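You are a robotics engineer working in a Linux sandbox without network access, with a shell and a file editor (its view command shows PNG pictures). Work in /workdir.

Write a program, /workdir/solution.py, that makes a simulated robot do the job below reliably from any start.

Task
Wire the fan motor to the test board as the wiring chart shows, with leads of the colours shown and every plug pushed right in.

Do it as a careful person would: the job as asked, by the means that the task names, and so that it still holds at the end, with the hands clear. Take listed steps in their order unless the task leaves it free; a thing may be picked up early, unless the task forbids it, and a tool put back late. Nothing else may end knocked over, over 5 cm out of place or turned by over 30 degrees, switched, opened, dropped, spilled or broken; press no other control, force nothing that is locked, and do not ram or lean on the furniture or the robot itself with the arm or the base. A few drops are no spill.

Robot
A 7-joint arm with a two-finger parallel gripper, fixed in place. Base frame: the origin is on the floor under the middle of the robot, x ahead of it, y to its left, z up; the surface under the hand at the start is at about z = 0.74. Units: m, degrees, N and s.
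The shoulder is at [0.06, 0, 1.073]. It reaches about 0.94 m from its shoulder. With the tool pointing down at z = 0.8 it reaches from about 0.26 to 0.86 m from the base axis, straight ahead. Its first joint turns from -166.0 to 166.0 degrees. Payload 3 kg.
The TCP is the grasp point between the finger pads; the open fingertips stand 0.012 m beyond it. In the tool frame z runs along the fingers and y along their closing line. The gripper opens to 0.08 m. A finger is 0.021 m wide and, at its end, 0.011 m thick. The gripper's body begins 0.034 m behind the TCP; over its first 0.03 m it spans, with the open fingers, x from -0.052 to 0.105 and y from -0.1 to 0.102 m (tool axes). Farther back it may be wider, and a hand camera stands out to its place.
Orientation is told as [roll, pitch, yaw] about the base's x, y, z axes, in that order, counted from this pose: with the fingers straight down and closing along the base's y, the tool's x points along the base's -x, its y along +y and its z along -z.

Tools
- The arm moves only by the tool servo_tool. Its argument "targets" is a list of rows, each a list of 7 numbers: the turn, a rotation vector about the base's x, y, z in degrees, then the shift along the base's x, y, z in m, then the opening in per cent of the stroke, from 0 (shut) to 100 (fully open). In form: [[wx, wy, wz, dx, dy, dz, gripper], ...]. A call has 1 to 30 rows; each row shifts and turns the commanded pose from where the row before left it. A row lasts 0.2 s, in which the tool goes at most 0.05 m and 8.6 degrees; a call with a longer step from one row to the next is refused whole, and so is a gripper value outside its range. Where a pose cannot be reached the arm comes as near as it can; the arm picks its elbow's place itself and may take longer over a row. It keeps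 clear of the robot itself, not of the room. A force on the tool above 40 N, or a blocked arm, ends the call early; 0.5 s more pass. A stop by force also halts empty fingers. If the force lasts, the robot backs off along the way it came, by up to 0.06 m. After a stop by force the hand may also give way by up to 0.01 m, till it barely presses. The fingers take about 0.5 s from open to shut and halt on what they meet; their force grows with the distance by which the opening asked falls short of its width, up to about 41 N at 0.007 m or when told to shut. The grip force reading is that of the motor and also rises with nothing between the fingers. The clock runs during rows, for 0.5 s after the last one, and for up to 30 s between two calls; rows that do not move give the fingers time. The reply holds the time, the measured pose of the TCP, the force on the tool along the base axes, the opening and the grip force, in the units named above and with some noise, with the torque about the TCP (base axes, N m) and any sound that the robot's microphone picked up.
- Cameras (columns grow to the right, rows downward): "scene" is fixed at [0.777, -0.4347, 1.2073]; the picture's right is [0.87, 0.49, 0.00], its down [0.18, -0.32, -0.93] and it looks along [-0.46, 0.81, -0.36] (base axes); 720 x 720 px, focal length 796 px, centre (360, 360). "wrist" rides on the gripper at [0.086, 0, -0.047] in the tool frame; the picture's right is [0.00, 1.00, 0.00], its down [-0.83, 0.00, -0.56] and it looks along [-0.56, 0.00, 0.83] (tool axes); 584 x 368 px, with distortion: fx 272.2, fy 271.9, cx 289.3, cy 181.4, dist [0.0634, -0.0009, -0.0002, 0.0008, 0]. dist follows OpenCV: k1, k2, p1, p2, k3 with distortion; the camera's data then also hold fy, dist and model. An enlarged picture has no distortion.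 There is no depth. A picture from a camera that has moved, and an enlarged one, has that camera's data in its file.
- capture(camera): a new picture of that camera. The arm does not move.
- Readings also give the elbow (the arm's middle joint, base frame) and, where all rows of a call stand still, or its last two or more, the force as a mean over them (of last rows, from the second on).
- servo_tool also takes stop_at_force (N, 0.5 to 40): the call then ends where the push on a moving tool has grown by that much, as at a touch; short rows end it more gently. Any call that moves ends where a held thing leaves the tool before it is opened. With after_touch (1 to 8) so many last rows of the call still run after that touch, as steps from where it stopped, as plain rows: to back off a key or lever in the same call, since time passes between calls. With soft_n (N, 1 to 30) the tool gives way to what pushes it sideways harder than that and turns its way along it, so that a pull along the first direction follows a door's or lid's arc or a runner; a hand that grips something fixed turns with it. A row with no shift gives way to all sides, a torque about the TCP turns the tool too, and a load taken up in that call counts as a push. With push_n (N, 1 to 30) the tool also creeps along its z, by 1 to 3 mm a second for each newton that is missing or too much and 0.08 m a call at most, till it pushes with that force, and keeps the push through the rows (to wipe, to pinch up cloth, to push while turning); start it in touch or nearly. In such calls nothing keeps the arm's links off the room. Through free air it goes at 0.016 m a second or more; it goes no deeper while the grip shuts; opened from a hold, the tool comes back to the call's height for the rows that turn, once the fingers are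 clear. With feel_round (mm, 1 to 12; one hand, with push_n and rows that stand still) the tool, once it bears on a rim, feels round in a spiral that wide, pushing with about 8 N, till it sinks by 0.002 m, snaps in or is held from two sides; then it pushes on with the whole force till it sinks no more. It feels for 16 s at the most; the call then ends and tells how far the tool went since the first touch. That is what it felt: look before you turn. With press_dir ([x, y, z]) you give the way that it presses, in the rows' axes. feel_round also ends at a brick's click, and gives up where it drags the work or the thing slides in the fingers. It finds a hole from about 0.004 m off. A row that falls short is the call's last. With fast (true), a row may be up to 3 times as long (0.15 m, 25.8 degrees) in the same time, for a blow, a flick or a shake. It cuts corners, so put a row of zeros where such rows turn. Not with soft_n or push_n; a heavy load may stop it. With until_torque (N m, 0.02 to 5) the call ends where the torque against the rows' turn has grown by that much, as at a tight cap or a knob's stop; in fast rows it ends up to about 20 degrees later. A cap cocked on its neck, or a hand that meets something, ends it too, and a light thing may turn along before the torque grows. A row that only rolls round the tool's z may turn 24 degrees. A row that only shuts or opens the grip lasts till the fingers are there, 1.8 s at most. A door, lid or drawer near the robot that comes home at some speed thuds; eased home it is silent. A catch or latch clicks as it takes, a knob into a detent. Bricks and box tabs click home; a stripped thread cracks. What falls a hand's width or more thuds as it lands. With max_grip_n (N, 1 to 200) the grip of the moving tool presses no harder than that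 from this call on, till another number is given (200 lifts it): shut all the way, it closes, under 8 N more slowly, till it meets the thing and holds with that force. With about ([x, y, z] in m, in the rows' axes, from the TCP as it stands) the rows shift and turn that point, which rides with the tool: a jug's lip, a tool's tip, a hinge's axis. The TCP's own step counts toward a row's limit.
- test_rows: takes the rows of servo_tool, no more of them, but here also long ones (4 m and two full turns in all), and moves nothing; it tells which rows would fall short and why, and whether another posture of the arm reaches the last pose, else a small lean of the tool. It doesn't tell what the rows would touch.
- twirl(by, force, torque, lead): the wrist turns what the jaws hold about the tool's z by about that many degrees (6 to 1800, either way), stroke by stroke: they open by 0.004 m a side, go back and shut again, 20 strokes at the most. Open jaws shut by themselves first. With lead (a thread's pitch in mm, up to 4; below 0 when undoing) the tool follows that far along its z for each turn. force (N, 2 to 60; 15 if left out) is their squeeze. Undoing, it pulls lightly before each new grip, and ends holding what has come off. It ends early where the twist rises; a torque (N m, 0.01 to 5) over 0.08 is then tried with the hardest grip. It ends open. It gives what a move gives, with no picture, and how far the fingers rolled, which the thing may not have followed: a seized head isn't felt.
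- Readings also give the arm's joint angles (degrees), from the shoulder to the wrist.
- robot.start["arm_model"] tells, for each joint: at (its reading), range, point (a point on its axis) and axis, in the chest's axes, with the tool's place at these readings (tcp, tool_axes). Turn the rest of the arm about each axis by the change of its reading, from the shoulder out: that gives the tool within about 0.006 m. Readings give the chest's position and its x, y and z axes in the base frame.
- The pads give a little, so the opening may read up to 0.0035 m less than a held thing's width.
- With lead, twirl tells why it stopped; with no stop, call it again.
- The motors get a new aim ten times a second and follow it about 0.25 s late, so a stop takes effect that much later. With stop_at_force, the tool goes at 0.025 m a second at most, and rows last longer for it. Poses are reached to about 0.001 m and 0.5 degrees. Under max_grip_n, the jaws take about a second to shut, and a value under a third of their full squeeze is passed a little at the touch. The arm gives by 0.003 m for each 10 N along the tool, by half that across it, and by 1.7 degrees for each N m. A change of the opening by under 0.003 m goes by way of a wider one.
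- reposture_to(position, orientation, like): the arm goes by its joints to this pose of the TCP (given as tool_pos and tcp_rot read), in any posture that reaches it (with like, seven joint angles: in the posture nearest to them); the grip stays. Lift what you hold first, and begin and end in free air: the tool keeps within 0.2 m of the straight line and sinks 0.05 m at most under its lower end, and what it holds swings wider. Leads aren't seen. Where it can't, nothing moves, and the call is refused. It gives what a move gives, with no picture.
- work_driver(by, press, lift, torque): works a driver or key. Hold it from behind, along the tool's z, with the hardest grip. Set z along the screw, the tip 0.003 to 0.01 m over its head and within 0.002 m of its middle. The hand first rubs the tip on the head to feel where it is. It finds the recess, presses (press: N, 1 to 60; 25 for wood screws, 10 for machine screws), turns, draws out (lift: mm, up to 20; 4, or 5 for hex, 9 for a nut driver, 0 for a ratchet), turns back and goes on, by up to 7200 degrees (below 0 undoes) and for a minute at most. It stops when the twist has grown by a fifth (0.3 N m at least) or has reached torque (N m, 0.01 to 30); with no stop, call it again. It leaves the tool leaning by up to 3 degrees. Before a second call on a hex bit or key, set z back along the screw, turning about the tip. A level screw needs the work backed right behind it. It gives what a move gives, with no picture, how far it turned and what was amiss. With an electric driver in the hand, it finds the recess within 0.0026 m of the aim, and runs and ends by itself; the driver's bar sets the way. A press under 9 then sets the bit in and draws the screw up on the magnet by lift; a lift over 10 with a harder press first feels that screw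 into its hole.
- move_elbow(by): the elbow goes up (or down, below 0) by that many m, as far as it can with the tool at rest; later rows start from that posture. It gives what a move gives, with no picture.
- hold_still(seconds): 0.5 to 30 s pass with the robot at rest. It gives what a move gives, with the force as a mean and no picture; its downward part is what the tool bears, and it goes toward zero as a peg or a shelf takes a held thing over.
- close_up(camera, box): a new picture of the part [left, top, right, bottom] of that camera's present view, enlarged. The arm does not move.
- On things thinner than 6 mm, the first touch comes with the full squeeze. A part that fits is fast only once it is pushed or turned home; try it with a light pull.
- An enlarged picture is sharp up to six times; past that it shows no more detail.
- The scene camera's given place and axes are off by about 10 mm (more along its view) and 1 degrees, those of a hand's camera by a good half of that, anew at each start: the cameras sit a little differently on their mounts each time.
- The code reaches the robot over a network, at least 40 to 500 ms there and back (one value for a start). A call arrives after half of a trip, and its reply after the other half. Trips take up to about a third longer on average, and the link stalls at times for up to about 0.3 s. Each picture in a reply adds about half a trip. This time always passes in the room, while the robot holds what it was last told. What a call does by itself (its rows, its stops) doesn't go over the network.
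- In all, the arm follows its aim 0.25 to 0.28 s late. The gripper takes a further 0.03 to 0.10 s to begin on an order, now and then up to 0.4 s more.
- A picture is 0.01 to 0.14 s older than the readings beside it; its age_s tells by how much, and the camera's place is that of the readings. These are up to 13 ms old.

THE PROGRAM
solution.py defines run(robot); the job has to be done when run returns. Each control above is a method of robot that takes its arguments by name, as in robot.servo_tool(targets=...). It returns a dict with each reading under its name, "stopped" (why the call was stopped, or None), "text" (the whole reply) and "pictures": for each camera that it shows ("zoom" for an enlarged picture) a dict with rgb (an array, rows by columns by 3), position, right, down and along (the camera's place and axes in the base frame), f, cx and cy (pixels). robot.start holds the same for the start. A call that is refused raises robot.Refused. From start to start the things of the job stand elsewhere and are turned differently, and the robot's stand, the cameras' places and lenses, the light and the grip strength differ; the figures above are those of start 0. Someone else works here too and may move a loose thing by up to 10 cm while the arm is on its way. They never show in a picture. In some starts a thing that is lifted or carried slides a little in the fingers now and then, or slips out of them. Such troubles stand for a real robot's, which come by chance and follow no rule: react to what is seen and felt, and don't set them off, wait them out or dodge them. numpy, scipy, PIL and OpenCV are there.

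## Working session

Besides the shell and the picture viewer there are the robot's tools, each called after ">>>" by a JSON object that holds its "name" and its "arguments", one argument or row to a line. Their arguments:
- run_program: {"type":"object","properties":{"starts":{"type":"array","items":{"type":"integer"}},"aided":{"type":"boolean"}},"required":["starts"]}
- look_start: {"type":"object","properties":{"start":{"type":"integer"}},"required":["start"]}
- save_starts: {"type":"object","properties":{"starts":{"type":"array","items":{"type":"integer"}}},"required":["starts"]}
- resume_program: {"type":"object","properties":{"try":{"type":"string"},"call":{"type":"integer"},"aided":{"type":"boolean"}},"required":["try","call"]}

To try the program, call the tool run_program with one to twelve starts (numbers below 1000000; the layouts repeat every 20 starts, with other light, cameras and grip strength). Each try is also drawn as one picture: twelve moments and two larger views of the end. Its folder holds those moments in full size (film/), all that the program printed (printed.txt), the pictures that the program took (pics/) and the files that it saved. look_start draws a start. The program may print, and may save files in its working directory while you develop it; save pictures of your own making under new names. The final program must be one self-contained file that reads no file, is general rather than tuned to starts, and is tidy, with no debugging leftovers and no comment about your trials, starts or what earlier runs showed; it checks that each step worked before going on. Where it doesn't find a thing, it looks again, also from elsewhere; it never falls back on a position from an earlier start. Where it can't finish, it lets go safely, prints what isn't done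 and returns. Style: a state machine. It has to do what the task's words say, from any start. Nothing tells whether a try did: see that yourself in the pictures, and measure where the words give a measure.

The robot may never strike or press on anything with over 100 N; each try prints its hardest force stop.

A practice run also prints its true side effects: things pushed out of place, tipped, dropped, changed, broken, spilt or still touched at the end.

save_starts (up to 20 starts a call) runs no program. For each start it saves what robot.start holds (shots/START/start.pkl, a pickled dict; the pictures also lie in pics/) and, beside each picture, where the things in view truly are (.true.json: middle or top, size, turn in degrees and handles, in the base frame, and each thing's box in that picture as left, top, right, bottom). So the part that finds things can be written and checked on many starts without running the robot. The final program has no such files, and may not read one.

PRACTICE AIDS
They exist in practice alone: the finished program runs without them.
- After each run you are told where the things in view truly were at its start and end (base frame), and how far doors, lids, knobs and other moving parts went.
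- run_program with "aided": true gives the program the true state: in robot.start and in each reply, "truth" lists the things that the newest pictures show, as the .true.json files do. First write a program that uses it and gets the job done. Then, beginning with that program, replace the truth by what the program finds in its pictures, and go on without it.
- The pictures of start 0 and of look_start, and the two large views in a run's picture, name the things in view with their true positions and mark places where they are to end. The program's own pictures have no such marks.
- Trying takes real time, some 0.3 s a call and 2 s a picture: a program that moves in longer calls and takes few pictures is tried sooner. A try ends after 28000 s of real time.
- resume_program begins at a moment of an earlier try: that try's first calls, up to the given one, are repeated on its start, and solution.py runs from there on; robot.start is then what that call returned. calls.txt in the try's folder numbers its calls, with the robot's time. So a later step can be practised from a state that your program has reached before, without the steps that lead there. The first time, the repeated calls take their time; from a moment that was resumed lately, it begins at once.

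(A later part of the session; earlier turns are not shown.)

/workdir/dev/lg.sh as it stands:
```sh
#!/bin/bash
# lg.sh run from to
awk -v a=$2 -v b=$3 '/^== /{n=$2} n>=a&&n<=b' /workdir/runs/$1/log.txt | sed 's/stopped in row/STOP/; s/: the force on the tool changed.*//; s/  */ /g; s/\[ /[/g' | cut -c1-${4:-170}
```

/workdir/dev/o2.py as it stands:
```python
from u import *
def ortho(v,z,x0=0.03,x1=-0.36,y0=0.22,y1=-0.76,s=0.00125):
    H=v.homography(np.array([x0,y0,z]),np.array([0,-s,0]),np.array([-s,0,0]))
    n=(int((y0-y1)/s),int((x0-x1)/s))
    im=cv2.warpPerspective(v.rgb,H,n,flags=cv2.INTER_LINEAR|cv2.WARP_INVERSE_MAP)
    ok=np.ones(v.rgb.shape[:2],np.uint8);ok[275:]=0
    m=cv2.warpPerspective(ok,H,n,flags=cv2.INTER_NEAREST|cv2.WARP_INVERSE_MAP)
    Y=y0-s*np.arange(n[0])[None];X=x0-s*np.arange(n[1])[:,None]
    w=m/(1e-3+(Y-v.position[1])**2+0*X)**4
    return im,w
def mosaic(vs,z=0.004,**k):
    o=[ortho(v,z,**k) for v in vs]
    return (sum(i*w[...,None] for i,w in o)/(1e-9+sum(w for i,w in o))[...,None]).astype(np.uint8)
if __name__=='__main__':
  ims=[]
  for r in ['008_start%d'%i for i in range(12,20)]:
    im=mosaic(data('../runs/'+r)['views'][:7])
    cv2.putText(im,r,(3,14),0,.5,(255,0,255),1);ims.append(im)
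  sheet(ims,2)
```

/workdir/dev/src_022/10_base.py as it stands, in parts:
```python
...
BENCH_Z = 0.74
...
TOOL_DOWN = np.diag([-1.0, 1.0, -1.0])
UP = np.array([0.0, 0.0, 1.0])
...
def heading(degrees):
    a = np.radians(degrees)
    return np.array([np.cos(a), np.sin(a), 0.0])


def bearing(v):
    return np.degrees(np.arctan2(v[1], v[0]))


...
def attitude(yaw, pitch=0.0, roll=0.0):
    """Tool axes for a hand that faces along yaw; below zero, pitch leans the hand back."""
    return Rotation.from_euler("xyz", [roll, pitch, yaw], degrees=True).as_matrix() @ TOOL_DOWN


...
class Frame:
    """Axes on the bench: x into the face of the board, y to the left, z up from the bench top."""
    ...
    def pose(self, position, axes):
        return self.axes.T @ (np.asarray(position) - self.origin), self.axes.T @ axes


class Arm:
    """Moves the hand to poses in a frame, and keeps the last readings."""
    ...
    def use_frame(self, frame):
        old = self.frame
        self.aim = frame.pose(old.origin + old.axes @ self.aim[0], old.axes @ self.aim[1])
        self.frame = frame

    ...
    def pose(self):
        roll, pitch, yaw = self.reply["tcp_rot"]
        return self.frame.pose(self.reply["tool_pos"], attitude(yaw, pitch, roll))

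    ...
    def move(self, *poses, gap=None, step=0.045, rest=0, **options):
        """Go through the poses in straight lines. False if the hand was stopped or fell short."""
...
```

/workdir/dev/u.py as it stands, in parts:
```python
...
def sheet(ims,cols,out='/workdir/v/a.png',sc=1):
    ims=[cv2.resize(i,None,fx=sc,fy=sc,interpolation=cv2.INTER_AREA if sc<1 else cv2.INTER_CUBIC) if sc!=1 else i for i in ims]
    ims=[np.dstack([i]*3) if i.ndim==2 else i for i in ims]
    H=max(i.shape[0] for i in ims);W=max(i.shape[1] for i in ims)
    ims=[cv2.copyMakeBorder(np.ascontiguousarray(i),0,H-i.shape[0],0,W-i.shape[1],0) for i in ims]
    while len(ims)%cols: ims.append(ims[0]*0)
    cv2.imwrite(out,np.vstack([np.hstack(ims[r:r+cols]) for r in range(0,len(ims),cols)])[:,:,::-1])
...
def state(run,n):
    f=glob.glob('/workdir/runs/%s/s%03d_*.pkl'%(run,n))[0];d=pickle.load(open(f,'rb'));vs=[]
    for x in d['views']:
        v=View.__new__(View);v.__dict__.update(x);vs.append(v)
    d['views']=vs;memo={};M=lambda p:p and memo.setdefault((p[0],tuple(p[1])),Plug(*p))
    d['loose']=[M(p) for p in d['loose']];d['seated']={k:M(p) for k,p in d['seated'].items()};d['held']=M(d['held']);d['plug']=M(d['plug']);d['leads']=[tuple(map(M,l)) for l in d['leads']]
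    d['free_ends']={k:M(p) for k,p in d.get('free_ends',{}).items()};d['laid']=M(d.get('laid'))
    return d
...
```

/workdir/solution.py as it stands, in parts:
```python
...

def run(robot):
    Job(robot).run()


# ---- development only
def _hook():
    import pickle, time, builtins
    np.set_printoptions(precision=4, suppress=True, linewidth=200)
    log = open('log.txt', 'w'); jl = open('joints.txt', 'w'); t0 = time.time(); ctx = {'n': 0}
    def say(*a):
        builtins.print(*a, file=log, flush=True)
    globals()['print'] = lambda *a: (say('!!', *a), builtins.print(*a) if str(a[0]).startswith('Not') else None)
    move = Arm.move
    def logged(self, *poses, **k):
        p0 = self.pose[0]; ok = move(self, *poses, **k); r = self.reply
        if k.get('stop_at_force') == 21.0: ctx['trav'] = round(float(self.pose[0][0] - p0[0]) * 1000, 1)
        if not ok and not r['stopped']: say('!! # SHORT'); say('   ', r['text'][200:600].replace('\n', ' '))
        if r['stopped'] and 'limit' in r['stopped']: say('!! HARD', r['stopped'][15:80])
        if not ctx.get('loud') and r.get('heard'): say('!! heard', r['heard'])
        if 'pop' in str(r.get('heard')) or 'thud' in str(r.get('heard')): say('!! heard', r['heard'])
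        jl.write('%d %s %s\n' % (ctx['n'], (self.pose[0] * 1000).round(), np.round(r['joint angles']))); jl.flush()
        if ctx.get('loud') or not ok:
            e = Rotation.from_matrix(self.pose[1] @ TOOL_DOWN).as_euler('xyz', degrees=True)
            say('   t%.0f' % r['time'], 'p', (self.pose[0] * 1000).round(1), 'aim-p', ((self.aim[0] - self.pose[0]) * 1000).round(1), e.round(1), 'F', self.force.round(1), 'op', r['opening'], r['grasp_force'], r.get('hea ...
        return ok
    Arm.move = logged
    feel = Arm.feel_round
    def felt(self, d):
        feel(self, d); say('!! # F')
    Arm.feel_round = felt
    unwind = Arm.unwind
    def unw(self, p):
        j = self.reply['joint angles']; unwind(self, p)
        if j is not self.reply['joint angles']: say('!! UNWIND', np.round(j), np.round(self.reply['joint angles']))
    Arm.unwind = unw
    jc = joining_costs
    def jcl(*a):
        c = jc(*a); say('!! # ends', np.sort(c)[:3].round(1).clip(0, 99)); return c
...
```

```bash
cd /workdir; grep -B14 -A8 HARD runs/022_start179/log.txt | cut -c1-260; echo; dev/lg.sh 022_start180 131 140 330; cat src/50_grips.py
```

```text
   t1092 p [ -15.9 -333.8   54. ] aim-p [-0.9  0.4 -1.1] [ 0.2 -3.7  0.6] F [-0.8  0.4 -0.2] op 0.0217 0.1  
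   t1094 p [ -28.2 -333.1  101.1] aim-p [-0.6 -0.3  1.8] [ 0.2 -3.7  0.6] F [ 0.2 -1.2 -0.8] op 0.0217 0.1  
== 115 survey t=1094 real=1173
!! # ends [ 4.9 99.  99. ]
    y0.87(-135,-483,6;-28) y0.65(-98,-81,6;-5) y0.53(-103,-121,6;-5)
!! # B13(-135,-483,6;-28)
== 116 choose t=1110 real=1190
    yellow [-136. -484.    6.] yaw -29 -> (10, 13) cost 0.02 gap 0.024 [ -0.  -6. -29.] [-138.5 -482.2   14.5] entry [-1.  1. 14.] plug in 0.0
== 117 approach t=1110 real=1190
   t1118 p [-137.9 -483.6  104.2] aim-p [-1.9  2.1  0.8] [  0.1  -6.2 -28.4] F [ 0.3 -1.   0.1] op 0.0799 0.1  
== 118 reach t=1118 real=1194
   t1120 p [-138.2 -484.6   77.8] aim-p [-1.6  3.1  0.2] [  0.   -5.9 -28.4] F [ 0.3 -0.2 -0.3] op 0.0 29.7  
   t1122 p [-138.9 -480.9   28.3] aim-p [-2.4  2.6 -0.1] [  0.   -5.9 -28.4] F [-0.1 -0.   0.1] op 0.0 29.6  
   t1123 p [-139.1 -480.9   28.3] aim-p [-2.3  2.6 -0.1] [  0.   -5.9 -28.4] F [-0.   0.2  0.3] op 0.0241 0.0  
!! HARD 13: the force on the tool passed its limit at 40 N (the readings 
   t1127 p [-138.8 -481.4   12.9] aim-p [0. 0. 0.] [  0.   -5.8 -28.4] F [ 0.1 -0.5 -0.6] op 0.0241 0.1  stopped in row 13: the force on the tool passed its limit at 40 N (the
   t1128 p [-140.8 -479.4   14.9] aim-p [-0.1 -0.2 -0.5] [  0.   -5.9 -28.4] F [-0.3 -0.4  0.1] op 0.0241 0.0  
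== 119 take t=1128 real=1200
   t1130 p [-140.7 -479.3   14.9] aim-p [-0.1 -0.3 -0.5] [  0.   -5.9 -28.4] F [-0.2 -0.  -0. ] op 0.0108 14.1  
   t1131 p [-140.7 -479.3   14.8] aim-p [-0.1 -0.3 -0.4] [  0.   -5.9 -28.3] F [-0.2 -0.1 -0.2] op 0.0107 17.4  
   t1133 p [-140.  -479.5   34. ] aim-p [-0.9 -0.1  0.4] [  0.   -5.9 -28.4] F [ 0.7  0.1 -0.4] op 0.0107 17.7  
   t1134 p [-139.7 -479.6   34.3] aim-p [-1.1  0.   0.1] [  0.   -5.9 -28.4] F [ 0.  -0.2 -0.2] op 0.0106 35.0  
== 120 carry t=1134 real=1206

== 131 choose t=1233 real=1448
 red [-179. -476. 6.] yaw 99 -> (1, 5) cost 2.27 gap 0.027 [0. -6. 91.] [-178.6 -480.1 17.2] entry [-0. 2. 11.] plug in 0.0
== 132 approach t=1233 real=1450
 t1240 p [-177. -480.1 104.6] aim-p [-1.6 1.8 0.4] [0.2 -6. 91.4] F [-0.1 -0.3 -0.1] op 0.0801 0.1 
== 133 reach t=1240 real=1454
 t1241 p [-177.3 -479.6 77.3] aim-p [-1.3 1.4 0.7] [0.1 -5.9 91.4] F [-0. -0.1 -0.4] op 0.0001 26.3 
 t1244 p [-179. -477.3 27. ] aim-p [-0.9 0.4 1.7] [0.1 -5.9 91.5] F [-0.1 0.7 -0.6] op 0.0001 26.8 
 t1245 p [-178.3 -481.1 28.1] aim-p [-1.1 0.3 1.6] [0.1 -5.9 91.4] F [-1.3 0.7 -0.5] op 0.0001 26.8 
 t1246 p [-178.2 -481. 28.1] aim-p [-1.2 0.2 1.6] [0.1 -5.9 91.4] F [-0. -0.1 0.1] op 0.0268 0.0 
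 t1248 p [-178.5 -480.8 17.4] aim-p [-1.3 1. 1.5] [0.1 -5.9 91.4] F [0.4 0.2 -0.6] op 0.0268 0.1 
== 134 take t=1248 real=1461
 t1251 p [-178.5 -480.8 17.4] aim-p [-1.3 1. 1.5] [0.1 -5.9 91.4] F [0.1 -0.1 0. ] op 0.0117 7.9 
 t1252 p [-178.5 -480.8 17.4] aim-p [-1.3 1. 1.5] [0.1 -5.9 91.4] F [0.1 -0.1 -0.1] op 0.0112 16.2 
 t1253 p [-178.8 -480.1 37.4] aim-p [-0.9 0.2 1.5] [0.1 -5.9 91.4] F [-0.8 0.1 0.4] op 0.0112 16.2 
 t1254 p [-178.9 -480. 37.3] aim-p [-0.9 0.1 1.6] [0.1 -5.9 91.4] F [0. -0.2 -0.2] op 0.0108 35.6 
== 135 lift t=1254 real=1470
 t1258 p [-179.9 -480.9 117.9] aim-p [0.2 1. 2.1] [0.3 28. 91.4] F [-0.4 0.2 0.9] op 0.0108 35.2 
 t1266 p [-178.5 -479.9 317.8] aim-p [-1.2 0.1 2.2] [-0.1 28.3 45.6] F [1.1 0.8 -0.6] op 0.0108 35.5 
 t1275 p [-168.7 -480.4 527.9] aim-p [-1.3 0.5 2.1] [-0.2 -12.1 0.1] F [-0.1 0.6 -0.7] op 0.0108 34.5 
 t1277 p [-268. -413.9 588.9] aim-p [-1.2 1.6 1.6] [-0.2 -12. 0.1] F [0.1 0.5 -0.6] op 0.0108 35.2 
 t1280 p [-268. -413.9 588.8] aim-p [-1.2 1.6 1.7] [-0.2 -12.1 0.1] F [0. -0. -0.4] op 0.0108 35.3 
!! UNWIND [118. 36. -129. 110. 37. 88. -60.] [127. 49. -148. 114. 36. 103. -64.]
== 136 lay t=1280 real=1515
 t1284 p [-188.9 -124.7 548.8] aim-p [-1.1 0.7 1.2] [0.3 9.9 -0.1] F [-0.1 0.1 0.3] op 0.0108 35.0 
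 t1287 p [-189.2 -24.8 548.1] aim-p [-0.8 0.8 1.9] [0.3 9.9 -0.1] F [0.4 -0.2 -0.3] op 0.0108 35.3 
 t1291 p [-77.3 -151.4 537.8] aim-p [-1.6 0.9 2.2] [0.1 -5.8 -0.3] F [-0.9 -0.1 -1. ] op 0.0108 34.2 
!! # SHORT
 33.4, 72.6, 119.6, -45.4] elbow: [-0.1179, 0.2746, 1.0761] out of reach, approached as far as the arm can: row 12 (row 12: the arm would meet the robot's body; short by 0.018 m and 0.0 degrees) joints allow a turn about the tool's z of: [160.0, 0.0] chest position: [-0.0002, 0.0001, 1.0729] chest axes: [[1.0, 0.0, 0.0], [0.0, 1
 t1294 p [-171.9 -132.4 376.2] aim-p [0. 0. 0.] [0.1 -5.8 -0.3] F [-0.1 -0.5 -1.1] op 0.0108 34.9 
!! # SHORT
 133.4, 72.6, 119.6, -45.4] elbow: [-0.1179, 0.2746, 1.0761] out of reach, approached as far as the arm can: row 1 (row 1: the arm would meet the robot's body; short by 0.015 m and 0.0 degrees) joints allow a turn about the tool's z of: [160.0, 0.0] chest position: [-0.0002, 0.0001, 1.0729] chest axes: [[1.0, 0.0, 0.0], [0.0, 1.
 t1294 p [-171.8 -132.6 376.3] aim-p [0. 0. 0.] [0.1 -5.8 -0.3] F [-0.1 -0.4 -0.6] op 0.0108 35.5 
!! # land 1 [-114. -152. 6.] -12
== 137 insert t=1294 real=1535
!! # SHORT
 .4, 72.7, 119.6, -45.3] elbow: [-0.1179, 0.2746, 1.0761] out of reach, approached as far as the arm can: row 1 (row 1: the arm would meet the robot's body; short by 0.005 m and 0.0 degrees) joints allow a turn about the tool's z of: [160.0, 0.0] chest position: [-0.0002, 0.0001, 1.0729] chest axes: [[1.0, 0.0, 0.0], [0.0, 1.0, 
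 t1295 p [-171.5 -132.1 375.4] aim-p [0. 0. 0.] [0. -5.8 -0.3] F [-1.3 -0.1 -0.2] op 0.0108 35.0 
!! # SHORT
 33.4, 72.7, 119.6, -45.3] elbow: [-0.1179, 0.2746, 1.0761] out of reach, approached as far as the arm can: row 1 (row 1: the arm would meet the robot's body; short by 0.005 m and 0.0 degrees) joints allow a turn about the tool's z of: [160.0, 0.0] chest position: [-0.0002, 0.0001, 1.0729] chest axes: [[1.0, 0.0, 0.0], [0.0, 1.0
 t1296 p [-171.6 -132.4 375.8] aim-p [0. 0. 0.] [0.1 -5.8 -0.3] F [-1.4 -0.3 0.1] op 0.0108 35.2 
!! depth -0.1542478201097206 snap
!! Setback: the plug did not get to socket 1.
== 138 put_down t=1296 real=1537
!! # SHORT
 33.4, 72.7, 119.6, -45.3] elbow: [-0.1179, 0.2746, 1.0761] out of reach, approached as far as the arm can: row 1 (row 1: the arm would meet the robot's body; short by 0.014 m and 0.0 degrees) joints allow a turn about the tool's z of: [160.0, 0.0] chest position: [-0.0002, 0.0001, 1.0729] chest axes: [[1.0, 0.0, 0.0], [0.0, 1.0
 t1297 p [-171.6 -132.4 375.8] aim-p [0. 0. 0.] [0.1 -5.8 -0.3] F [-0.3 -0.3 -0.7] op 0.0108 35.3 
!! # SHORT
 .4, 72.7, 119.6, -45.3] elbow: [-0.1179, 0.2746, 1.0761] out of reach, approached as far as the arm can: row 1 (row 1: the arm would meet the robot's body; short by 0.014 m and 0.0 degrees) joints allow a turn about the tool's z of: [160.0, 0.0] chest position: [-0.0002, 0.0001, 1.0729] chest axes: [[1.0, 0.0, 0.0], [0.0, 1.0, 
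 t1298 p [-171.6 -132.4 375.8] aim-p [0. 0. 0.] [0.1 -5.8 -0.3] F [-0.8 0.1 0.4] op 0.0108 35.3 
!! # SHORT
 4, 72.7, 119.6, -45.3] elbow: [-0.1179, 0.2746, 1.0761] out of reach, approached as far as the arm can: row 1 (row 1: the arm would meet the robot's body; short by 0.015 m and 0.0 degrees) joints allow a turn about the tool's z of: [160.0, 0.0] chest position: [-0.0002, 0.0001, 1.0729] chest axes: [[1.0, 0.0, 0.0], [0.0, 1.0, 0
 t1299 p [-171.7 -132.4 375.8] aim-p [0. 0. 0.] [0.1 -5.8 -0.3] F [-0.3 -0. -0.9] op 0.0108 34.6 
!! # SHORT
 4, 72.7, 119.6, -45.3] elbow: [-0.1179, 0.2746, 1.0761] out of reach, approached as far as the arm can: row 4 (row 4: the arm would meet the robot's body; short by 0.003 m and 0.0 degrees) joints allow a turn about the tool's z of: [160.0, 0.0] chest position: [-0.0002, 0.0001, 1.0729] chest axes: [[1.0, 0.0, 0.0], [0.0, 1.0, 0
 t1300 p [-171.7 -132.4 375.8] aim-p [0. 0. 0.] [0.1 -5.8 -0.3] F [-0.4 -0.5 0. ] op 0.0108 34.8 
!! heard thud
 t1301 p [-171.6 -132.3 375.8] aim-p [-0.1 -0.1 0. ] [0.1 -5.8 -0.3] F [-0.2 -0.1 0.2] op 0.0238 0.1 thud 
 t1302 p [-171.6 -132.3 375.8] aim-p [0. 0. 0.] [0.1 -5.8 -0.3] F [-0.3 -0.8 -0.2] op 0.0238 0.0 
 t1303 p [-171.6 -132.3 375.8] aim-p [0. 0. 0.] [0.1 -5.8 -0.3] F [-0.1 -0. 0.2] op 0.0238 0.1 
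 t1304 p [-171.7 -132.4 375.8] aim-p [0.1 0.1 0. ] [0.1 -5.8 -0.3] F [0.1 -0. -0.2] op 0.0238 0.0 
 t1305 p [-171.7 -132.4 375.8] aim-p [0.1 0.1 0. ] [0.1 -5.8 -0.3] F [-0.4 -0.2 -0.2] op 0.0238 0.0 
== 139 survey t=1305 real=1548
!! # SHORT
 4, 72.7, 119.6, -45.3] elbow: [-0.1179, 0.2746, 1.0761] out of reach, approached as far as the arm can: row 1 (row 1: the arm would meet the robot's body; short by 0.026 m and 6.0 degrees) joints allow a turn about the tool's z of: [160.0, 0.0] chest position: [-0.0002, 0.0001, 1.0729] chest axes: [[1.0, 0.0, 0.0], [0.0, 1.0, 0
 t1305 p [-171.6 -132.3 375.8] aim-p [0. 0. 0.] [0.1 -5.8 -0.3] F [1. 0.7 -0.5] op 0.0238 0.0 
!! UNWIND [134. 99. -129. 133. 73. 120. -45.] [36. -29. 18. 141. 10. 61. 4.]
 r0.88(-98,-173,6;-16) r0.86(-292,-177,6;33)
== 140 choose t=1329 real=1571
 red [-98. -174. 6.] yaw -16 -> (1, 5) cost 0.18 gap 0.024 [0. -11. -16.] [-102.2 -172.3 15.3] entry [-3. 1. 13.] plug in 0.0
# ---------------------------------------------------------------- room for the hand

def standing_points(first, second):
    """Points on things that stand up from the bench, by stereo between two views side by side."""
    cell, middle = 0.001, (first.position + second.position) / 2
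    base = (second.position - first.position) * (1, 1, 0)
    across, down = unit(base) * cell, np.cross(UP, unit(base)) * cell
    corner = middle * (1, 1, 0) + (0.08, 0, 0) - 300 * across - 200 * down
    flats = []
    for view in (first, second):
        picture = np.dstack([np.log(view.rgb + 8.0) * 46, view.paint[..., 3] - view.paint[..., :2].max(2)])
        flats.append(cv2.warpPerspective(picture, view.homography(corner, across, down), (600, 400),
                                         flags=cv2.INTER_LINEAR | cv2.WARP_INVERSE_MAP))
    left, right = [np.clip(128 + 3 * (flat - cv2.GaussianBlur(flat, (0, 0), 6))[..., :3], 0, 255).astype(np.uint8)
                   for flat in flats]
    matcher = cv2.StereoSGBM_create(-6, 48, 5, 600, 2400, 1, 31, 15, 150, 1, cv2.STEREO_SGBM_MODE_HH)
    shift = matcher.compute(left, right) / 16 * cell
    edges = np.abs(cv2.Sobel(cv2.GaussianBlur(flats[0][..., 1], (0, 0), 1.0), -1, 1, 0)) > 8
    counts = cv2.erode(np.minimum(flats[0][..., 3], flats[1][..., 3]), np.ones((7, 7))) > 0.7
    rows, cols = np.nonzero(edges & counts & (shift > 0))
    ground = corner + cols[:, None] * across + rows[:, None] * down
    share = shift[rows, cols] / (shift[rows, cols] + np.linalg.norm(base))
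    points = ground + (first.position - ground) * share[:, None]
    beside = (points[:, 1] > 0.035) | (points[:, 1] < -0.56)
    return points[beside & (points[:, 2] > 0.018) & (points[:, 0] < 0.03)]


class Relief:
    """How high the solid things stand over each spot of the bench."""

    CELL = 0.002
    CORNER = np.array([-0.5, -0.85])

    def __init__(self, sockets, standing, seated, loose):
        self.heights = np.zeros((350, 600), np.float32)
        self.add(standing + 0.004 * UP, 0.012)
        ends = sockets[max(sockets)][0][1] - 0.028, sockets[1][0][1] + 0.025
        for front, top in ((-0.003, BOARD_HEIGHT + 0.003), (0.032, 0.25)):
            (row, first), (_, last) = self.cells(np.array([[front, y] for y in ends]))
            self.heights[row:, first:last] = top
        for plug in seated:
            self.add(plug.at(np.arange(-BODY_LENGTH, 0, 0.002)) + 0.007 * UP, 0.008)
            self.add(plug.at(np.arange(-TAIL_LENGTH, 0, 0.002)) + 0.003 * UP, 0.004)
        for plug in loose:
            self.add(plug.at(np.arange(-BODY_LENGTH, -0.003, 0.002)) + 0.001 * UP, 0.004)
            self.add(plug.at(np.arange(-TAIL_LENGTH + 0.004, PIN_LENGTH - 0.002, 0.002)), 0.0)

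    def cells(self, points):
        cells = np.round((points[..., :2] - self.CORNER) / self.CELL).astype(int)
        return np.clip(cells, 0, np.array(self.heights.shape) - 1)

    def add(self, points, radius):
        layer = np.zeros_like(self.heights)
        np.maximum.at(layer, tuple(self.cells(points).T), points[:, 2])
        disc = cv2.getStructuringElement(cv2.MORPH_ELLIPSE, (2 * round(radius / self.CELL) + 1,) * 2)
        self.heights = np.maximum(self.heights, cv2.dilate(layer, disc))

    def clearance(self, pose, gap):
        points = pose[0] + hand_points(round(gap, 3)) @ pose[1].T
        return (points[:, 2] - self.heights[tuple(self.cells(points).T)]).min()


@functools.cache
def hand_points(gap):
    """Points on the underside of the hand, in the tool's axes."""
    def plate(xs, ys, z):
        return [(x, y, z) for x in np.linspace(*xs, int(np.ptp(xs) / 0.004) + 2)
                for y in np.linspace(*ys, int(np.ptp(ys) / 0.004) + 2)]

    points = plate((-0.021, 0.021), (-0.095, 0.095), -0.034) + plate((-0.029, 0.029), (-0.104, 0.104), -0.05)
    points += plate((-0.052, -0.029), (-0.022, 0.022), -0.047) + plate((0.03, 0.105), (-0.024, 0.024), -0.046)
    for side, z in itertools.product((1, -1), np.linspace(FINGER_TIP, -0.034, 7)):
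        outer = gap / 2 + FINGER_THICK + 0.35 * (FINGER_TIP - z)
        points += plate((-FINGER_HALF, FINGER_HALF), (side * gap / 2, side * outer), z)
    return np.array(points)


Hold = collections.namedtuple("Hold", "purpose cost point direction radius")
Grip = collections.namedtuple("Grip", "cost hold pose gap entry")


def holds(plug, views):
    """Where to take a lead: by the plug to plug it in, or by the plug or the cable to lay it aside first."""
    yield Hold("plug in", 0.0, plug.at(-GRIP_BACK), plug.axis, PLUG_RADIUS)
    yield Hold("plug in", 0.7, plug.at(-GRIP_BACK - 0.005), plug.axis, PLUG_RADIUS)
    for cost, point in ((2.5, plug.middle), (2.7, plug.at(-0.002))):
        yield Hold("lay aside", cost, point, plug.axis * np.copysign(1, plug.axis[0]), PLUG_RADIUS)
    *_, (paths, costs) = follow_cable(views, plug, 24)
    path = paths[costs.argmin()]
    for k in range(3, 24, 2):
        along = unit((path[k - 1] - path[k + 1]) * (1, 1, 0))
        yield Hold("lay aside", 3.0 + 0.06 * k, path[k], along * np.copysign(1, along[0]), CABLE_RADIUS)


def pose_over(point, axes, tip_height):
    """The pose whose fingers pass the point and end at this height."""
    height = tip_height - FINGER_TIP * axes[2, 2] + FINGER_HALF * abs(axes[2, 0])
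    return point + axes[:, 2] * (height - point[2]) / axes[2, 2], axes


def stiffness(cables):
    """How hard it is to bend cables aside at these points: hardest right behind a seated plug."""
    return (cables[:, 2] > 0.026) / (0.012 + (-TAIL_LENGTH - cables[:, 0]).clip(0))


def way_in(over, cables, relief):
    """The best pose at the height of this one for the shut fingers to come down between the cables."""
    position, axes = over
    side = unit(axes[:, 1] * (1, 1, 0))
    level = np.column_stack([np.cross(side, UP), side])
    tips = position + FINGER_TIP * axes[:, 2]
    cables = cables[cables[:, 2] > tips[2]]
    spots = ((cables - tips) @ level)[:, None]
    steps = np.array(list(itertools.product(np.arange(-0.036, 0.037, 0.003), repeat=2)))
    room = (np.abs(spots - steps) - (FINGER_HALF, FINGER_THICK)).max(2).min(0, initial=1.0)
    crossed = (np.abs(spots - steps / 2) < np.abs(steps) / 2 + (FINGER_HALF, 0.0)).all(2)
    costs = 25 * np.linalg.norm(steps * (1.0, 1.3), axis=1) + 4 * ramp(-room, -0.005, 0.001) ** 2
    costs += 3 * (crossed * np.abs(spots[..., 1]) * stiffness(cables)[:, None]).max(0, initial=0.0)
    for k in np.argsort(costs)[:60]:
        way = [moved(over, share * level @ steps[k]) for share in (1.0, 0.5)]
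        if all(relief.clearance(pose, 0.0) > 0.0 for pose in way):
            return way[0], costs[k]
    return over, np.inf


def grip_options(hold, cables):
    """Ways to set the fingers round a hold, as (cost, pose, gap): turned, leaning, and more or less open."""
    point, rise, raised = hold.point, np.degrees(np.arcsin(hold.direction[2])), hold.point[2] > 0.009
    turns = (0, 8, -8, 16, -16, 24, -24) + (36, -36) * (hold.radius == CABLE_RADIUS)
    rolls = (0, 18, 30) if raised and hold.purpose == "lay aside" else (0,)
    for turn, lean, roll in itertools.product(turns, (6, 11, 16), rolls):
        yaw = wrap(bearing(hold.direction) + turn)
        axes = attitude(yaw, -lean - rise, -np.copysign(roll, yaw))
        awkward = (turn / 18) ** 2 + ((lean - 6) / 12) ** 2 + (rise / 25) ** 2 + roll / 9
        awkward += (yaw / (90 if yaw > 0 else 75)) ** 4 + 3 * ramp(-point[0], 0.24, 0.31)
        ahead, aside, above = ((cables - point) @ np.column_stack([heading(yaw), heading(yaw + 90), UP])).T
        beside = np.abs(ahead + above.clip(0) * np.tan(np.radians(lean))) < FINGER_HALF + 0.003
        for margin in (0.006, 0.004, 0.0025):
            gap = 2 * (hold.radius + margin) + 0.024 * abs(np.sin(np.radians(turn))) + 0.004 * (abs(turn) > 30)
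            pressed = (gap / 2 + FINGER_THICK + 0.002 + 0.25 * above.clip(0) - np.abs(aside)).clip(0) * beside
            on_cable = ((pressed > 0) & (above < 0.003)).sum() > 3
            pinched = beside & (np.abs(aside) < gap / 2) & (above > 0.009 - 2 * hold.radius) & (above < 0.011)
            cost = (hold.cost + awkward + 150 * (0.006 - margin) + on_cable * (0.4 + (lean / 10) ** 2)
                    + 2.5 * ramp(pinched.sum(), 3, 25) + (pressed * stiffness(cables)).max(initial=0.0))
            tips = max(point[2] + hold.radius - 0.0105, 0.0042 if on_cable else 0.0006)
            tips = max(tips, (gap / 2 + FINGER_THICK + 0.002) * abs(axes[2, 1]))
            thin = on_cable and hold.radius == CABLE_RADIUS
            if -105 < yaw < 135 and tips < max(point[2], hold.radius) - 0.0008 and (raised or not thin):
                yield cost + 2 * thin, pose_over(point, axes, tips), gap


def plan_grip(hold, relief, cables, best):
    """The best grip on a hold for which the hand has room, if it beats the best so far."""
    off_line = np.cross(cables - hold.point, hold.direction)
    cables = cables[np.linalg.norm(off_line * (0.6, 0.6, 1.0), axis=1) > 0.0045]
    for cost, pose, gap in sorted(grip_options(hold, cables), key=lambda option: option[0]):
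        if cost < best.cost and all(relief.clearance(pose, wide) >= 0.0 for wide in (gap + 0.002, 2 * hold.radius)):
            entry, detour = way_in(pose_over(hold.point, pose[1], hold.point[2] + hold.radius + 0.003), cables, relief)
            if cost + detour < best.cost:
                best = Grip(cost + detour, hold, pose, gap, entry)
    return best


def free_place(pose, ahead, clutter, relief, anchor):
    """The best pose near this one to lay down a plug that lies some way ahead of the hand; its cable must reach."""
    def cost(position):
        apart = (clutter - position)[:, :2] @ pose[1][:2, :2] / (0.035, 0.022)
        hand = position - ahead
        crowd = np.log1p(np.exp(-(apart ** 2).sum(1)).sum()) + 10 * (relief.clearance((hand, pose[1]), 0.03) < 0)
        strain = 8 * ramp(abs(position[1] - anchor[1]), 0.18, 0.33) + 4 * ramp(-hand[0], 0.22, 0.3)
        return crowd + strain + 10 * abs(position[1] - pose[0][1])

    rows = np.clip(pose[0][1] + np.arange(-0.12, 0.121, 0.015), -0.52, -0.01)
    places = [np.array([x, y, pose[0][2]]) for x in (-0.11, -0.135, -0.16) for y in rows]
    return min(places, key=cost) - ahead, pose[1]


def landing(views, wire, sockets):
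    """The socket for a hanging lead's held plug, and how its other plug should lie: on a clear spot near its own."""
    cell, corner = 0.002, np.array([-0.30, -0.62, 0.004])
    crowds = []
    for view in views:
        grid = view.homography(corner, heading(0) * cell, heading(90) * cell)
        flat = cv2.warpPerspective(view.paint, grid, (146, 360), flags=cv2.INTER_LINEAR | cv2.WARP_INVERSE_MAP)
        leads = flat[..., :3].max(2)
        crowd = leads + 4 * cv2.morphologyEx(leads, cv2.MORPH_OPEN, np.ones((5, 5))) + 0.5 * (1 - flat[..., 3])
        crowds.append(cv2.GaussianBlur(crowd, (0, 0), 0.026 / cell, sigmaY=0.017 / cell))
    y, x = np.mgrid[:360, :146] * cell + corner[1::-1, None, None]
    common = 9 * np.min(crowds, 0) + 0.3 * ((x + 0.14) / 0.06) ** 2
    common[(x < -0.22) | (x > -0.085) | (y < -0.54) | (y > 0.015)] = np.inf
    choices = []
    for first, second in (wire.ends, wire.ends[::-1]):
        here, there = sockets[first][0][1], sockets[second][0][1]
        costs = common + 1.2 * np.exp(-((y - here) / 0.06) ** 2) + 0.5 * ((y - here) * (there - here) < 0)
        costs += ((y - there) / 0.22) ** 2 + 3 * ramp(np.hypot(x + TAIL_LENGTH, y - here), 0.17, 0.30)
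        best = np.unravel_index(costs.argmin(), costs.shape)
        slant = max(4 * (abs(y[best] - here) - 0.10), -0.15)
        axis = unit(np.array([1.0, slant * np.sign(y[best] - here), 0.0]))
        nose = np.array([x[best], y[best], PLUG_RADIUS]) + axis * BODY_LENGTH / 2
        choices.append((costs[best], first, Plug(wire.colour, nose, axis)))
    return min(choices)[1:]
```

```bash
cd /workdir; grep -n -i -E 'reposture' runs/022_start180/calls.txt | cut -c1-400; grep -h -i -E 'reposture' runs/02[0-2]*/calls.txt runs/01[7-9]*/calls.txt | grep -i -c refus;  grep -h -i -E 'reposture' runs/02[0-2]*/calls.txt runs/01[7-9]*/calls.txt | wc -l; grep -h UNWIND runs/02[0-2]*/log.txt runs/01[7-9]*/log.txt | awk '{gsub(/[\[\]]/," "); if ($12>40 || $12<-40) print}' | head -20; tail -5 runs/022_start179/printed.txt; ls runs/022_start180 | head -5; grep -E '^13[1-8] ' runs/022_start180/joints.txt | head -24
```

```text
695:695 1311.0 s reposture_to
0
62
!! UNWIND   118.   36. -129.  110.   37.   88.  -60.    127.   49. -148.  114.   36.  103.  -64. 
!! UNWIND   140.   41. -127.  110.   39.   87.  -36.    152.   51. -146.  114.   35.  100.  -38. 
!! UNWIND   134.   35. -137.  114.   32.   86.  -52.    133.   48. -148.  114.   35.  102.  -58. 
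calls.txt
film
film.png
joints.txt
log.txt
132 [-177. -480.  105.] [  35.   16.  -23.  137.   21.   33. -142.]
133 [-177. -480.   77.] [  34.   20.  -21.  137.   24.   30. -144.]
133 [-179. -477.   27.] [  31.   28.  -17.  135.   32.   25. -150.]
133 [-178. -481.   28.] [  31.   28.  -17.  134.   31.   25. -150.]
133 [-178. -481.   28.] [  31.   28.  -17.  134.   31.   25. -150.]
133 [-178. -481.   17.] [  30.   30.  -16.  134.   32.   24. -151.]
134 [-178. -481.   17.] [  30.   30.  -16.  134.   32.   24. -151.]
134 [-178. -481.   17.] [  30.   30.  -16.  134.   32.   24. -151.]
134 [-179. -480.   37.] [  31.   26.  -17.  135.   30.   26. -149.]
134 [-179. -480.   37.] [  31.   26.  -17.  135.   30.   26. -149.]
135 [-180. -481.  118.] [  86.   29.  -65.  149.    1.    8. -111.]
135 [-179. -480.  318.] [ 114.   37. -101.  128.    9.   65.  -87.]
135 [-169. -480.  528.] [ 118.   36. -129.  110.   37.   88.  -60.]
135 [-268. -414.  589.] [ 127.   48. -148.  114.   36.  103.  -64.]
135 [-268. -414.  589.] [ 127.   49. -148.  114.   36.  103.  -64.]
136 [-189. -125.  549.] [ 128.   68. -134.   99.   47.  133.  -41.]
136 [-189.  -25.  548.] [ 128.   74. -136.   92.   59.  142.  -31.]
136 [ -77. -151.  538.] [ 116.   73. -132.   97.   68.  122.  -38.]
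136 [-172. -132.  376.] [ 134.   98. -129.  133.   73.  120.  -45.]
136 [-172. -133.  376.] [ 134.   98. -129.  133.   73.  120.  -45.]
137 [-172. -132.  375.] [ 134.   99. -129.  133.   73.  120.  -45.]
137 [-172. -132.  376.] [ 134.   99. -129.  133.   73.  120.  -45.]
138 [-172. -132.  376.] [ 134.   99. -129.  133.   73.  120.  -45.]
138 [-172. -132.  376.] [ 134.   99. -129.  133.   73.  120.  -45.]
```

```bash
cd /workdir; dev/r <<'E'
from o2 import *
d=state('022_start180',4)
print(d['origin'], bearing(d['axes'][:,0]))
open('/workdir/dev/t_unw.py','w').write('''

def run(robot):
    np.set_printoptions(precision=3, suppress=True, linewidth=200)
    arm = Arm(robot)
    arm.use_frame(Frame(%s, %f))
    J = lambda: np.round(arm.reply["joint angles"])
    def attempt(tag):
        way = float(bearing(arm.reply["tool_pos"]))
        position, turn = [list(map(float, arm.reply[name])) for name in ("tool_pos", "tcp_rot")]
        upright = [way, -30.0, 0.0, 130.0, 0.0, 80.0, way - turn[2]]
        before = J()
        try:
            robot.reposture_to(position=position, orientation=turn, like=upright)
            arm.move(rest=3)
            print(tag, "OK", before, J())
            return True
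        except robot.Refused as e:
            print(tag, "REFUSED", before, str(e)[:200])
            return False
    def wind(y):
        arm.move((np.array([-0.2, -0.26, 0.3]), attitude(0, 0)))
        attempt("reset")
        arm.move((np.array([-0.177, y, 0.105]), attitude(91, -6)))
        arm.move((np.array([-0.177, y, 0.03]), attitude(91, -6)), step=0.01)
        for x, z, share, pitch in ((-0.18, 0.12, 1, 28), (-0.18, 0.32, 0.5, 28), (-0.17, 0.53, 0, -12)):
            arm.move((np.array([x, y, z]), attitude(91 * share, pitch)), step=0.015)
        print("wound", J())
    for radii in ((0.43, 0.5, 0.57, 0.64, 0.35), (0.57, 0.64), (0.64, 0.7), (0.35,)):
        wind(-0.48)
        for radius in radii:
            way = float(bearing(arm.reply["tool_pos"]))
            near, _ = arm.frame.pose(radius * heading(way) + (BENCH_Z + 0.59) * UP, TOOL_DOWN)
            ok = arm.move((near, attitude(0, -12)), rest=1)
            if attempt("r=%%.2f %%s" %% (radius, ok)):
                break
''' % (d['origin'].tolist(), bearing(d['axes'][:,0])))
E
cat src/10_base.py dev/t_unw.py > solution.py
```

```text
[0.3215 0.5628 0.7395] 44.951557382082385
```

>>> {"name": "run_program", "arguments": {
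  "starts": [180]
}}

```text
start 180: the program ran to its end; ended at 96 s after 44 calls; force stops 0; side effects: none; picture: runs/023_start180/film.png
truly, at the start (base frame, m): red test lead middle [0.235, 0.388, 0.743]; red plug middle [0.251, 0.514, 0.746], turned -23.0 degrees; red plug middle [0.294, 0.512, 0.746], turned -20.0 degrees; yellow test lead middle [0.254, 0.372, 0.743]; yellow plug middle [0.333, 0.48, 0.746], turned -45.0 degrees; yellow plug middle [0.359, 0.451, 0.746], turned -44.0 degrees; red test lead middle [0.329, 0.288, 0.742]; red plug middle [0.381, 0.41, 0.746], turned -32.0 degrees; red plug middle [0.415, 0.389, 0.746], turned -32.0 degrees; black test lead middle [0.336, 0.199, 0.742]; black plug middle [0.399, 0.316, 0.746], turned -37.0 degrees; black plug middle [0.431, 0.292, 0.746], turned -37.0 degrees; red test lead middle [0.447, 0.137, 0.744]; red plug middle [0.489, 0.261, 0.746], turned -32.0 degrees; red plug middle [0.527, 0.246, 0.746], turned -32.0 degrees; yellow test lead middle [0.431, 0.093, 0.743]
truly, at the end (base frame, m): red test lead middle [0.235, 0.388, 0.743]; red plug middle [0.251, 0.514, 0.746], turned -23.0 degrees; red plug middle [0.294, 0.512, 0.746], turned -20.0 degrees; yellow test lead middle [0.254, 0.372, 0.743]; yellow plug middle [0.333, 0.48, 0.746], turned -45.0 degrees; yellow plug middle [0.359, 0.451, 0.746], turned -44.0 degrees; red test lead middle [0.329, 0.288, 0.742]; red plug middle [0.381, 0.41, 0.746], turned -32.0 degrees; red plug middle [0.415, 0.389, 0.746], turned -32.0 degrees; black test lead middle [0.336, 0.199, 0.742]; black plug middle [0.399, 0.316, 0.746], turned -37.0 degrees; black plug middle [0.431, 0.292, 0.746], turned -37.0 degrees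; red test lead middle [0.447, 0.137, 0.744]; red plug middle [0.489, 0.261, 0.746], turned -32.0 degrees; red plug middle [0.527, 0.246, 0.746], turned -32.0 degrees; yellow test lead middle [0.431, 0.093, 0.743]
reset OK [ 54. -27. -15. 150.  -8.  56.  -0.] [ 19. -28.  18. 150.  10.  57. -15.]
wound [ 74. -32. -48. 111. -20.  79. -16.]
r=0.43 True OK [ 65. -47. -31. 117. -21.  93.  -8.] [ 13. -36.  -3. 118.   5.  88. -34.]
reset OK [ 20. -28.  18. 150.  10.  56. -15.] [ 20. -28.  18. 150.  10.  56. -15.]
wound [ 74. -32. -48. 112. -20.  79. -15.]
r=0.57 True OK [ 78. -24. -52.  97. -15.  86. -19.] [ 14. -12.  -3.  97.   6.  85. -35.]
reset OK [ 22. -27.  16. 151.   8.  56. -14.] [ 19. -28.  19. 150.  10.  56. -15.]
wound [ 75. -33. -49. 112. -21.  79. -14.]
r=0.64 True OK [107.  -9. -90.  83.  -4.  86. -28.] [ 48.   1. -38.  83.   7.  86. -36.]
reset OK [ 53. -27. -14. 151.  -9.  56.   0.] [ 20. -28.  18. 150.   9.  56. -14.]
wound [ 78. -34. -50. 111. -24.  80. -12.]
r=0.35 True OK [ 64. -59. -23. 124. -22.  99.  -2.] [  8. -49.   0. 125.   7.  93. -36.]
```

```bash
cd /workdir; python3 - <<'E'
s=open('dev/t_unw.py').read()
s=s.replace('''        arm.move((np.array([-0.177, y, 0.03]), attitude(91, -6)), step=0.01)
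''','''        print("over", J())
        position, turn = [list(map(float, arm.reply[name])) for name in ("tool_pos", "tcp_rot")]
        try:
            robot.reposture_to(position=position, orientation=turn, like=[35, 16, -23, 137, 21, 33, -142])
        except robot.Refused as e:
            print("like refused", e)
        arm.move((np.array([-0.177, y, 0.04]), attitude(91, -6)), step=0.01)
        print("down", J())
''').replace('''print("wound", J())''','''print("wound", J())
        if J()[1] < 0:
            arm.move((np.array([-0.179, y, 0.318]), attitude(45.6, 28)))
            position, turn = [list(map(float, arm.reply[name])) for name in ("tool_pos", "tcp_rot")]
            try:
                robot.reposture_to(position=position, orientation=turn, like=[114, 37, -101, 128, 9, 65, -87])
            except robot.Refused as e:
                print("like refused", e)
            arm.move((np.array([-0.17, y, 0.53]), attitude(0, -12)), step=0.015)
            print("wound again", J())''')
open('dev/t_unw.py','w').write(s)
E
cat src/10_base.py dev/t_unw.py > solution.py
```

```text
(no output)
```

>>> {"name": "run_program", "arguments": {
  "starts": [180]
}}

```text
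start 180: the program ran to its end; ended at 102 s after 49 calls; force stops 0; side effects: none; picture: runs/024_start180/film.png
truly, at the start (base frame, m): red test lead middle [0.235, 0.388, 0.743]; red plug middle [0.251, 0.514, 0.746], turned -23.0 degrees; red plug middle [0.294, 0.512, 0.746], turned -20.0 degrees; yellow test lead middle [0.254, 0.372, 0.743]; yellow plug middle [0.333, 0.48, 0.746], turned -45.0 degrees; yellow plug middle [0.359, 0.451, 0.746], turned -44.0 degrees; red test lead middle [0.329, 0.288, 0.742]; red plug middle [0.381, 0.41, 0.746], turned -32.0 degrees; red plug middle [0.415, 0.389, 0.746], turned -32.0 degrees; black test lead middle [0.336, 0.199, 0.742]; black plug middle [0.399, 0.316, 0.746], turned -37.0 degrees; black plug middle [0.431, 0.292, 0.746], turned -37.0 degrees; red test lead middle [0.447, 0.137, 0.744]; red plug middle [0.489, 0.261, 0.746], turned -32.0 degrees; red plug middle [0.527, 0.246, 0.746], turned -32.0 degrees; yellow test lead middle [0.431, 0.093, 0.743]
truly, at the end (base frame, m): red test lead middle [0.235, 0.388, 0.743]; red plug middle [0.251, 0.514, 0.746], turned -23.0 degrees; red plug middle [0.294, 0.512, 0.746], turned -20.0 degrees; yellow test lead middle [0.254, 0.372, 0.743]; yellow plug middle [0.333, 0.48, 0.746], turned -45.0 degrees; yellow plug middle [0.359, 0.451, 0.746], turned -44.0 degrees; red test lead middle [0.329, 0.288, 0.742]; red plug middle [0.381, 0.41, 0.746], turned -32.0 degrees; red plug middle [0.415, 0.389, 0.746], turned -32.0 degrees; black test lead middle [0.336, 0.199, 0.742]; black plug middle [0.399, 0.316, 0.746], turned -37.0 degrees; black plug middle [0.431, 0.292, 0.746], turned -37.0 degrees; red test lead middle [0.447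, 0.137, 0.744]; red plug middle [0.489, 0.261, 0.746], turned -32.0 degrees; red plug middle [0.527, 0.246, 0.746], turned -32.0 degrees; yellow test lead middle [0.431, 0.093, 0.743]
reset OK [ 54. -27. -15. 150.  -8.  56.  -0.] [ 19. -28.  18. 150.  10.  57. -15.]
over [  12.   15.   -1.  138.   10.   32. -134.]
down [  28.   26.  -14.  136.   27.   25. -146.]
wound [ 120.   34. -130.  110.   36.   87.  -59.]
r=0.43 True REFUSED [ 130.   48. -149.  115.   35.  102.  -64.] it found no way there; nothing moved
r=0.50 True OK [ 125.   38. -139.  107.   35.   97.  -59.] [ 14. -25.  -3. 109.   6.  86. -34.]
reset OK [ 21. -27.  17. 150.   9.  56. -15.] [ 20. -27.  18. 150.  10.  56. -16.]
over [  12.   15.   -1.  137.   10.   32. -134.]
down [  27.   26.  -14.  135.   26.   26. -146.]
wound [ 121.   33. -130.  110.   35.   86.  -58.]
r=0.57 True OK [ 116.   26. -125.   95.   31.   93.  -53.] [ 17. -12.  -7.  96.   6.  86. -35.]
reset OK [ 25. -26.  12. 150.   7.  56. -13.] [ 20. -27.  18. 150.  10.  56. -15.]
over [  12.   15.   -1.  137.   11.   32. -135.]
down [  28.   26.  -14.  134.   28.   26. -147.]
wound [ 121.   32. -130.  109.   35.   86.  -58.]
r=0.64 True OK [ 84.  12. -85.  80.  21.  90. -43.] [ 27.   2. -18.  80.   8.  87. -36.]
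reset OK [ 35. -26.   3. 150.   1.  55.  -8.] [ 19. -27.  19. 150.  10.  56. -16.]
over [  11.   15.   -0.  137.   11.   33. -135.]
down [  27.   26.  -14.  134.   27.   27. -147.]
wound [ 122.   33. -130.  110.   35.   85.  -57.]
r=0.35 True REFUSED [ 119.   63. -155.  121.   39.  115.  -75.] it found no way there; nothing moved
```

```bash
cd /workdir; cat runs/024_start180/printed.txt
```

```text
reset OK [ 54. -27. -15. 150.  -8.  56.  -0.] [ 19. -28.  18. 150.  10.  57. -15.]
over [  12.   15.   -1.  138.   10.   32. -134.]
down [  28.   26.  -14.  136.   27.   25. -146.]
wound [ 120.   34. -130.  110.   36.   87.  -59.]
r=0.43 True REFUSED [ 130.   48. -149.  115.   35.  102.  -64.] it found no way there; nothing moved
r=0.50 True OK [ 125.   38. -139.  107.   35.   97.  -59.] [ 14. -25.  -3. 109.   6.  86. -34.]
reset OK [ 21. -27.  17. 150.   9.  56. -15.] [ 20. -27.  18. 150.  10.  56. -16.]
over [  12.   15.   -1.  137.   10.   32. -134.]
down [  27.   26.  -14.  135.   26.   26. -146.]
wound [ 121.   33. -130.  110.   35.   86.  -58.]
r=0.57 True OK [ 116.   26. -125.   95.   31.   93.  -53.] [ 17. -12.  -7.  96.   6.  86. -35.]
reset OK [ 25. -26.  12. 150.   7.  56. -13.] [ 20. -27.  18. 150.  10.  56. -15.]
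over [  12.   15.   -1.  137.   11.   32. -135.]
down [  28.   26.  -14.  134.   28.   26. -147.]
wound [ 121.   32. -130.  109.   35.   86.  -58.]
r=0.64 True OK [ 84.  12. -85.  80.  21.  90. -43.] [ 27.   2. -18.  80.   8.  87. -36.]
reset OK [ 35. -26.   3. 150.   1.  55.  -8.] [ 19. -27.  19. 150.  10.  56. -16.]
over [  11.   15.   -0.  137.   11.   33. -135.]
down [  27.   26.  -14.  134.   27.   27. -147.]
wound [ 122.   33. -130.  110.   35.   85.  -57.]
r=0.35 True REFUSED [ 119.   63. -155.  121.   39.  115.  -75.] it found no way there; nothing moved
```

```bash
cd /workdir; dev/r <<'E'
from o2 import *
d=state('022_start175',14)
ims=[]
for k in (4,3,10,2):
    v=d['views'][k]; p=v.paint
    m=np.dstack([p[...,0]+p[...,1],p[...,1],p[...,2]]).clip(0,1)*255+(1-p[...,3:])*np.array([0,120,0])
    ims+=[v.rgb[:270],m.clip(0,255).astype(np.uint8)[:270]]
sheet(ims,2,sc=1.1)
v=d['views'][2]; print(v.rgb[100,200:215]); print(np.percentile(v.rgb.min(2),[50,70,90,99]))
E
```

```text
[[255 255 255]
 [254 254 254]
 [255 255 255]
 [255 255 255]
 [255 255 255]
 [254 254 253]
 [255 255 253]
 [253 254 248]
 [255 255 252]
 [255 255 254]
 [255 255 253]
 [254 255 252]
 [255 255 254]
 [255 255 255]
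 [255 255 255]]
[226. 254. 255. 255.]
```

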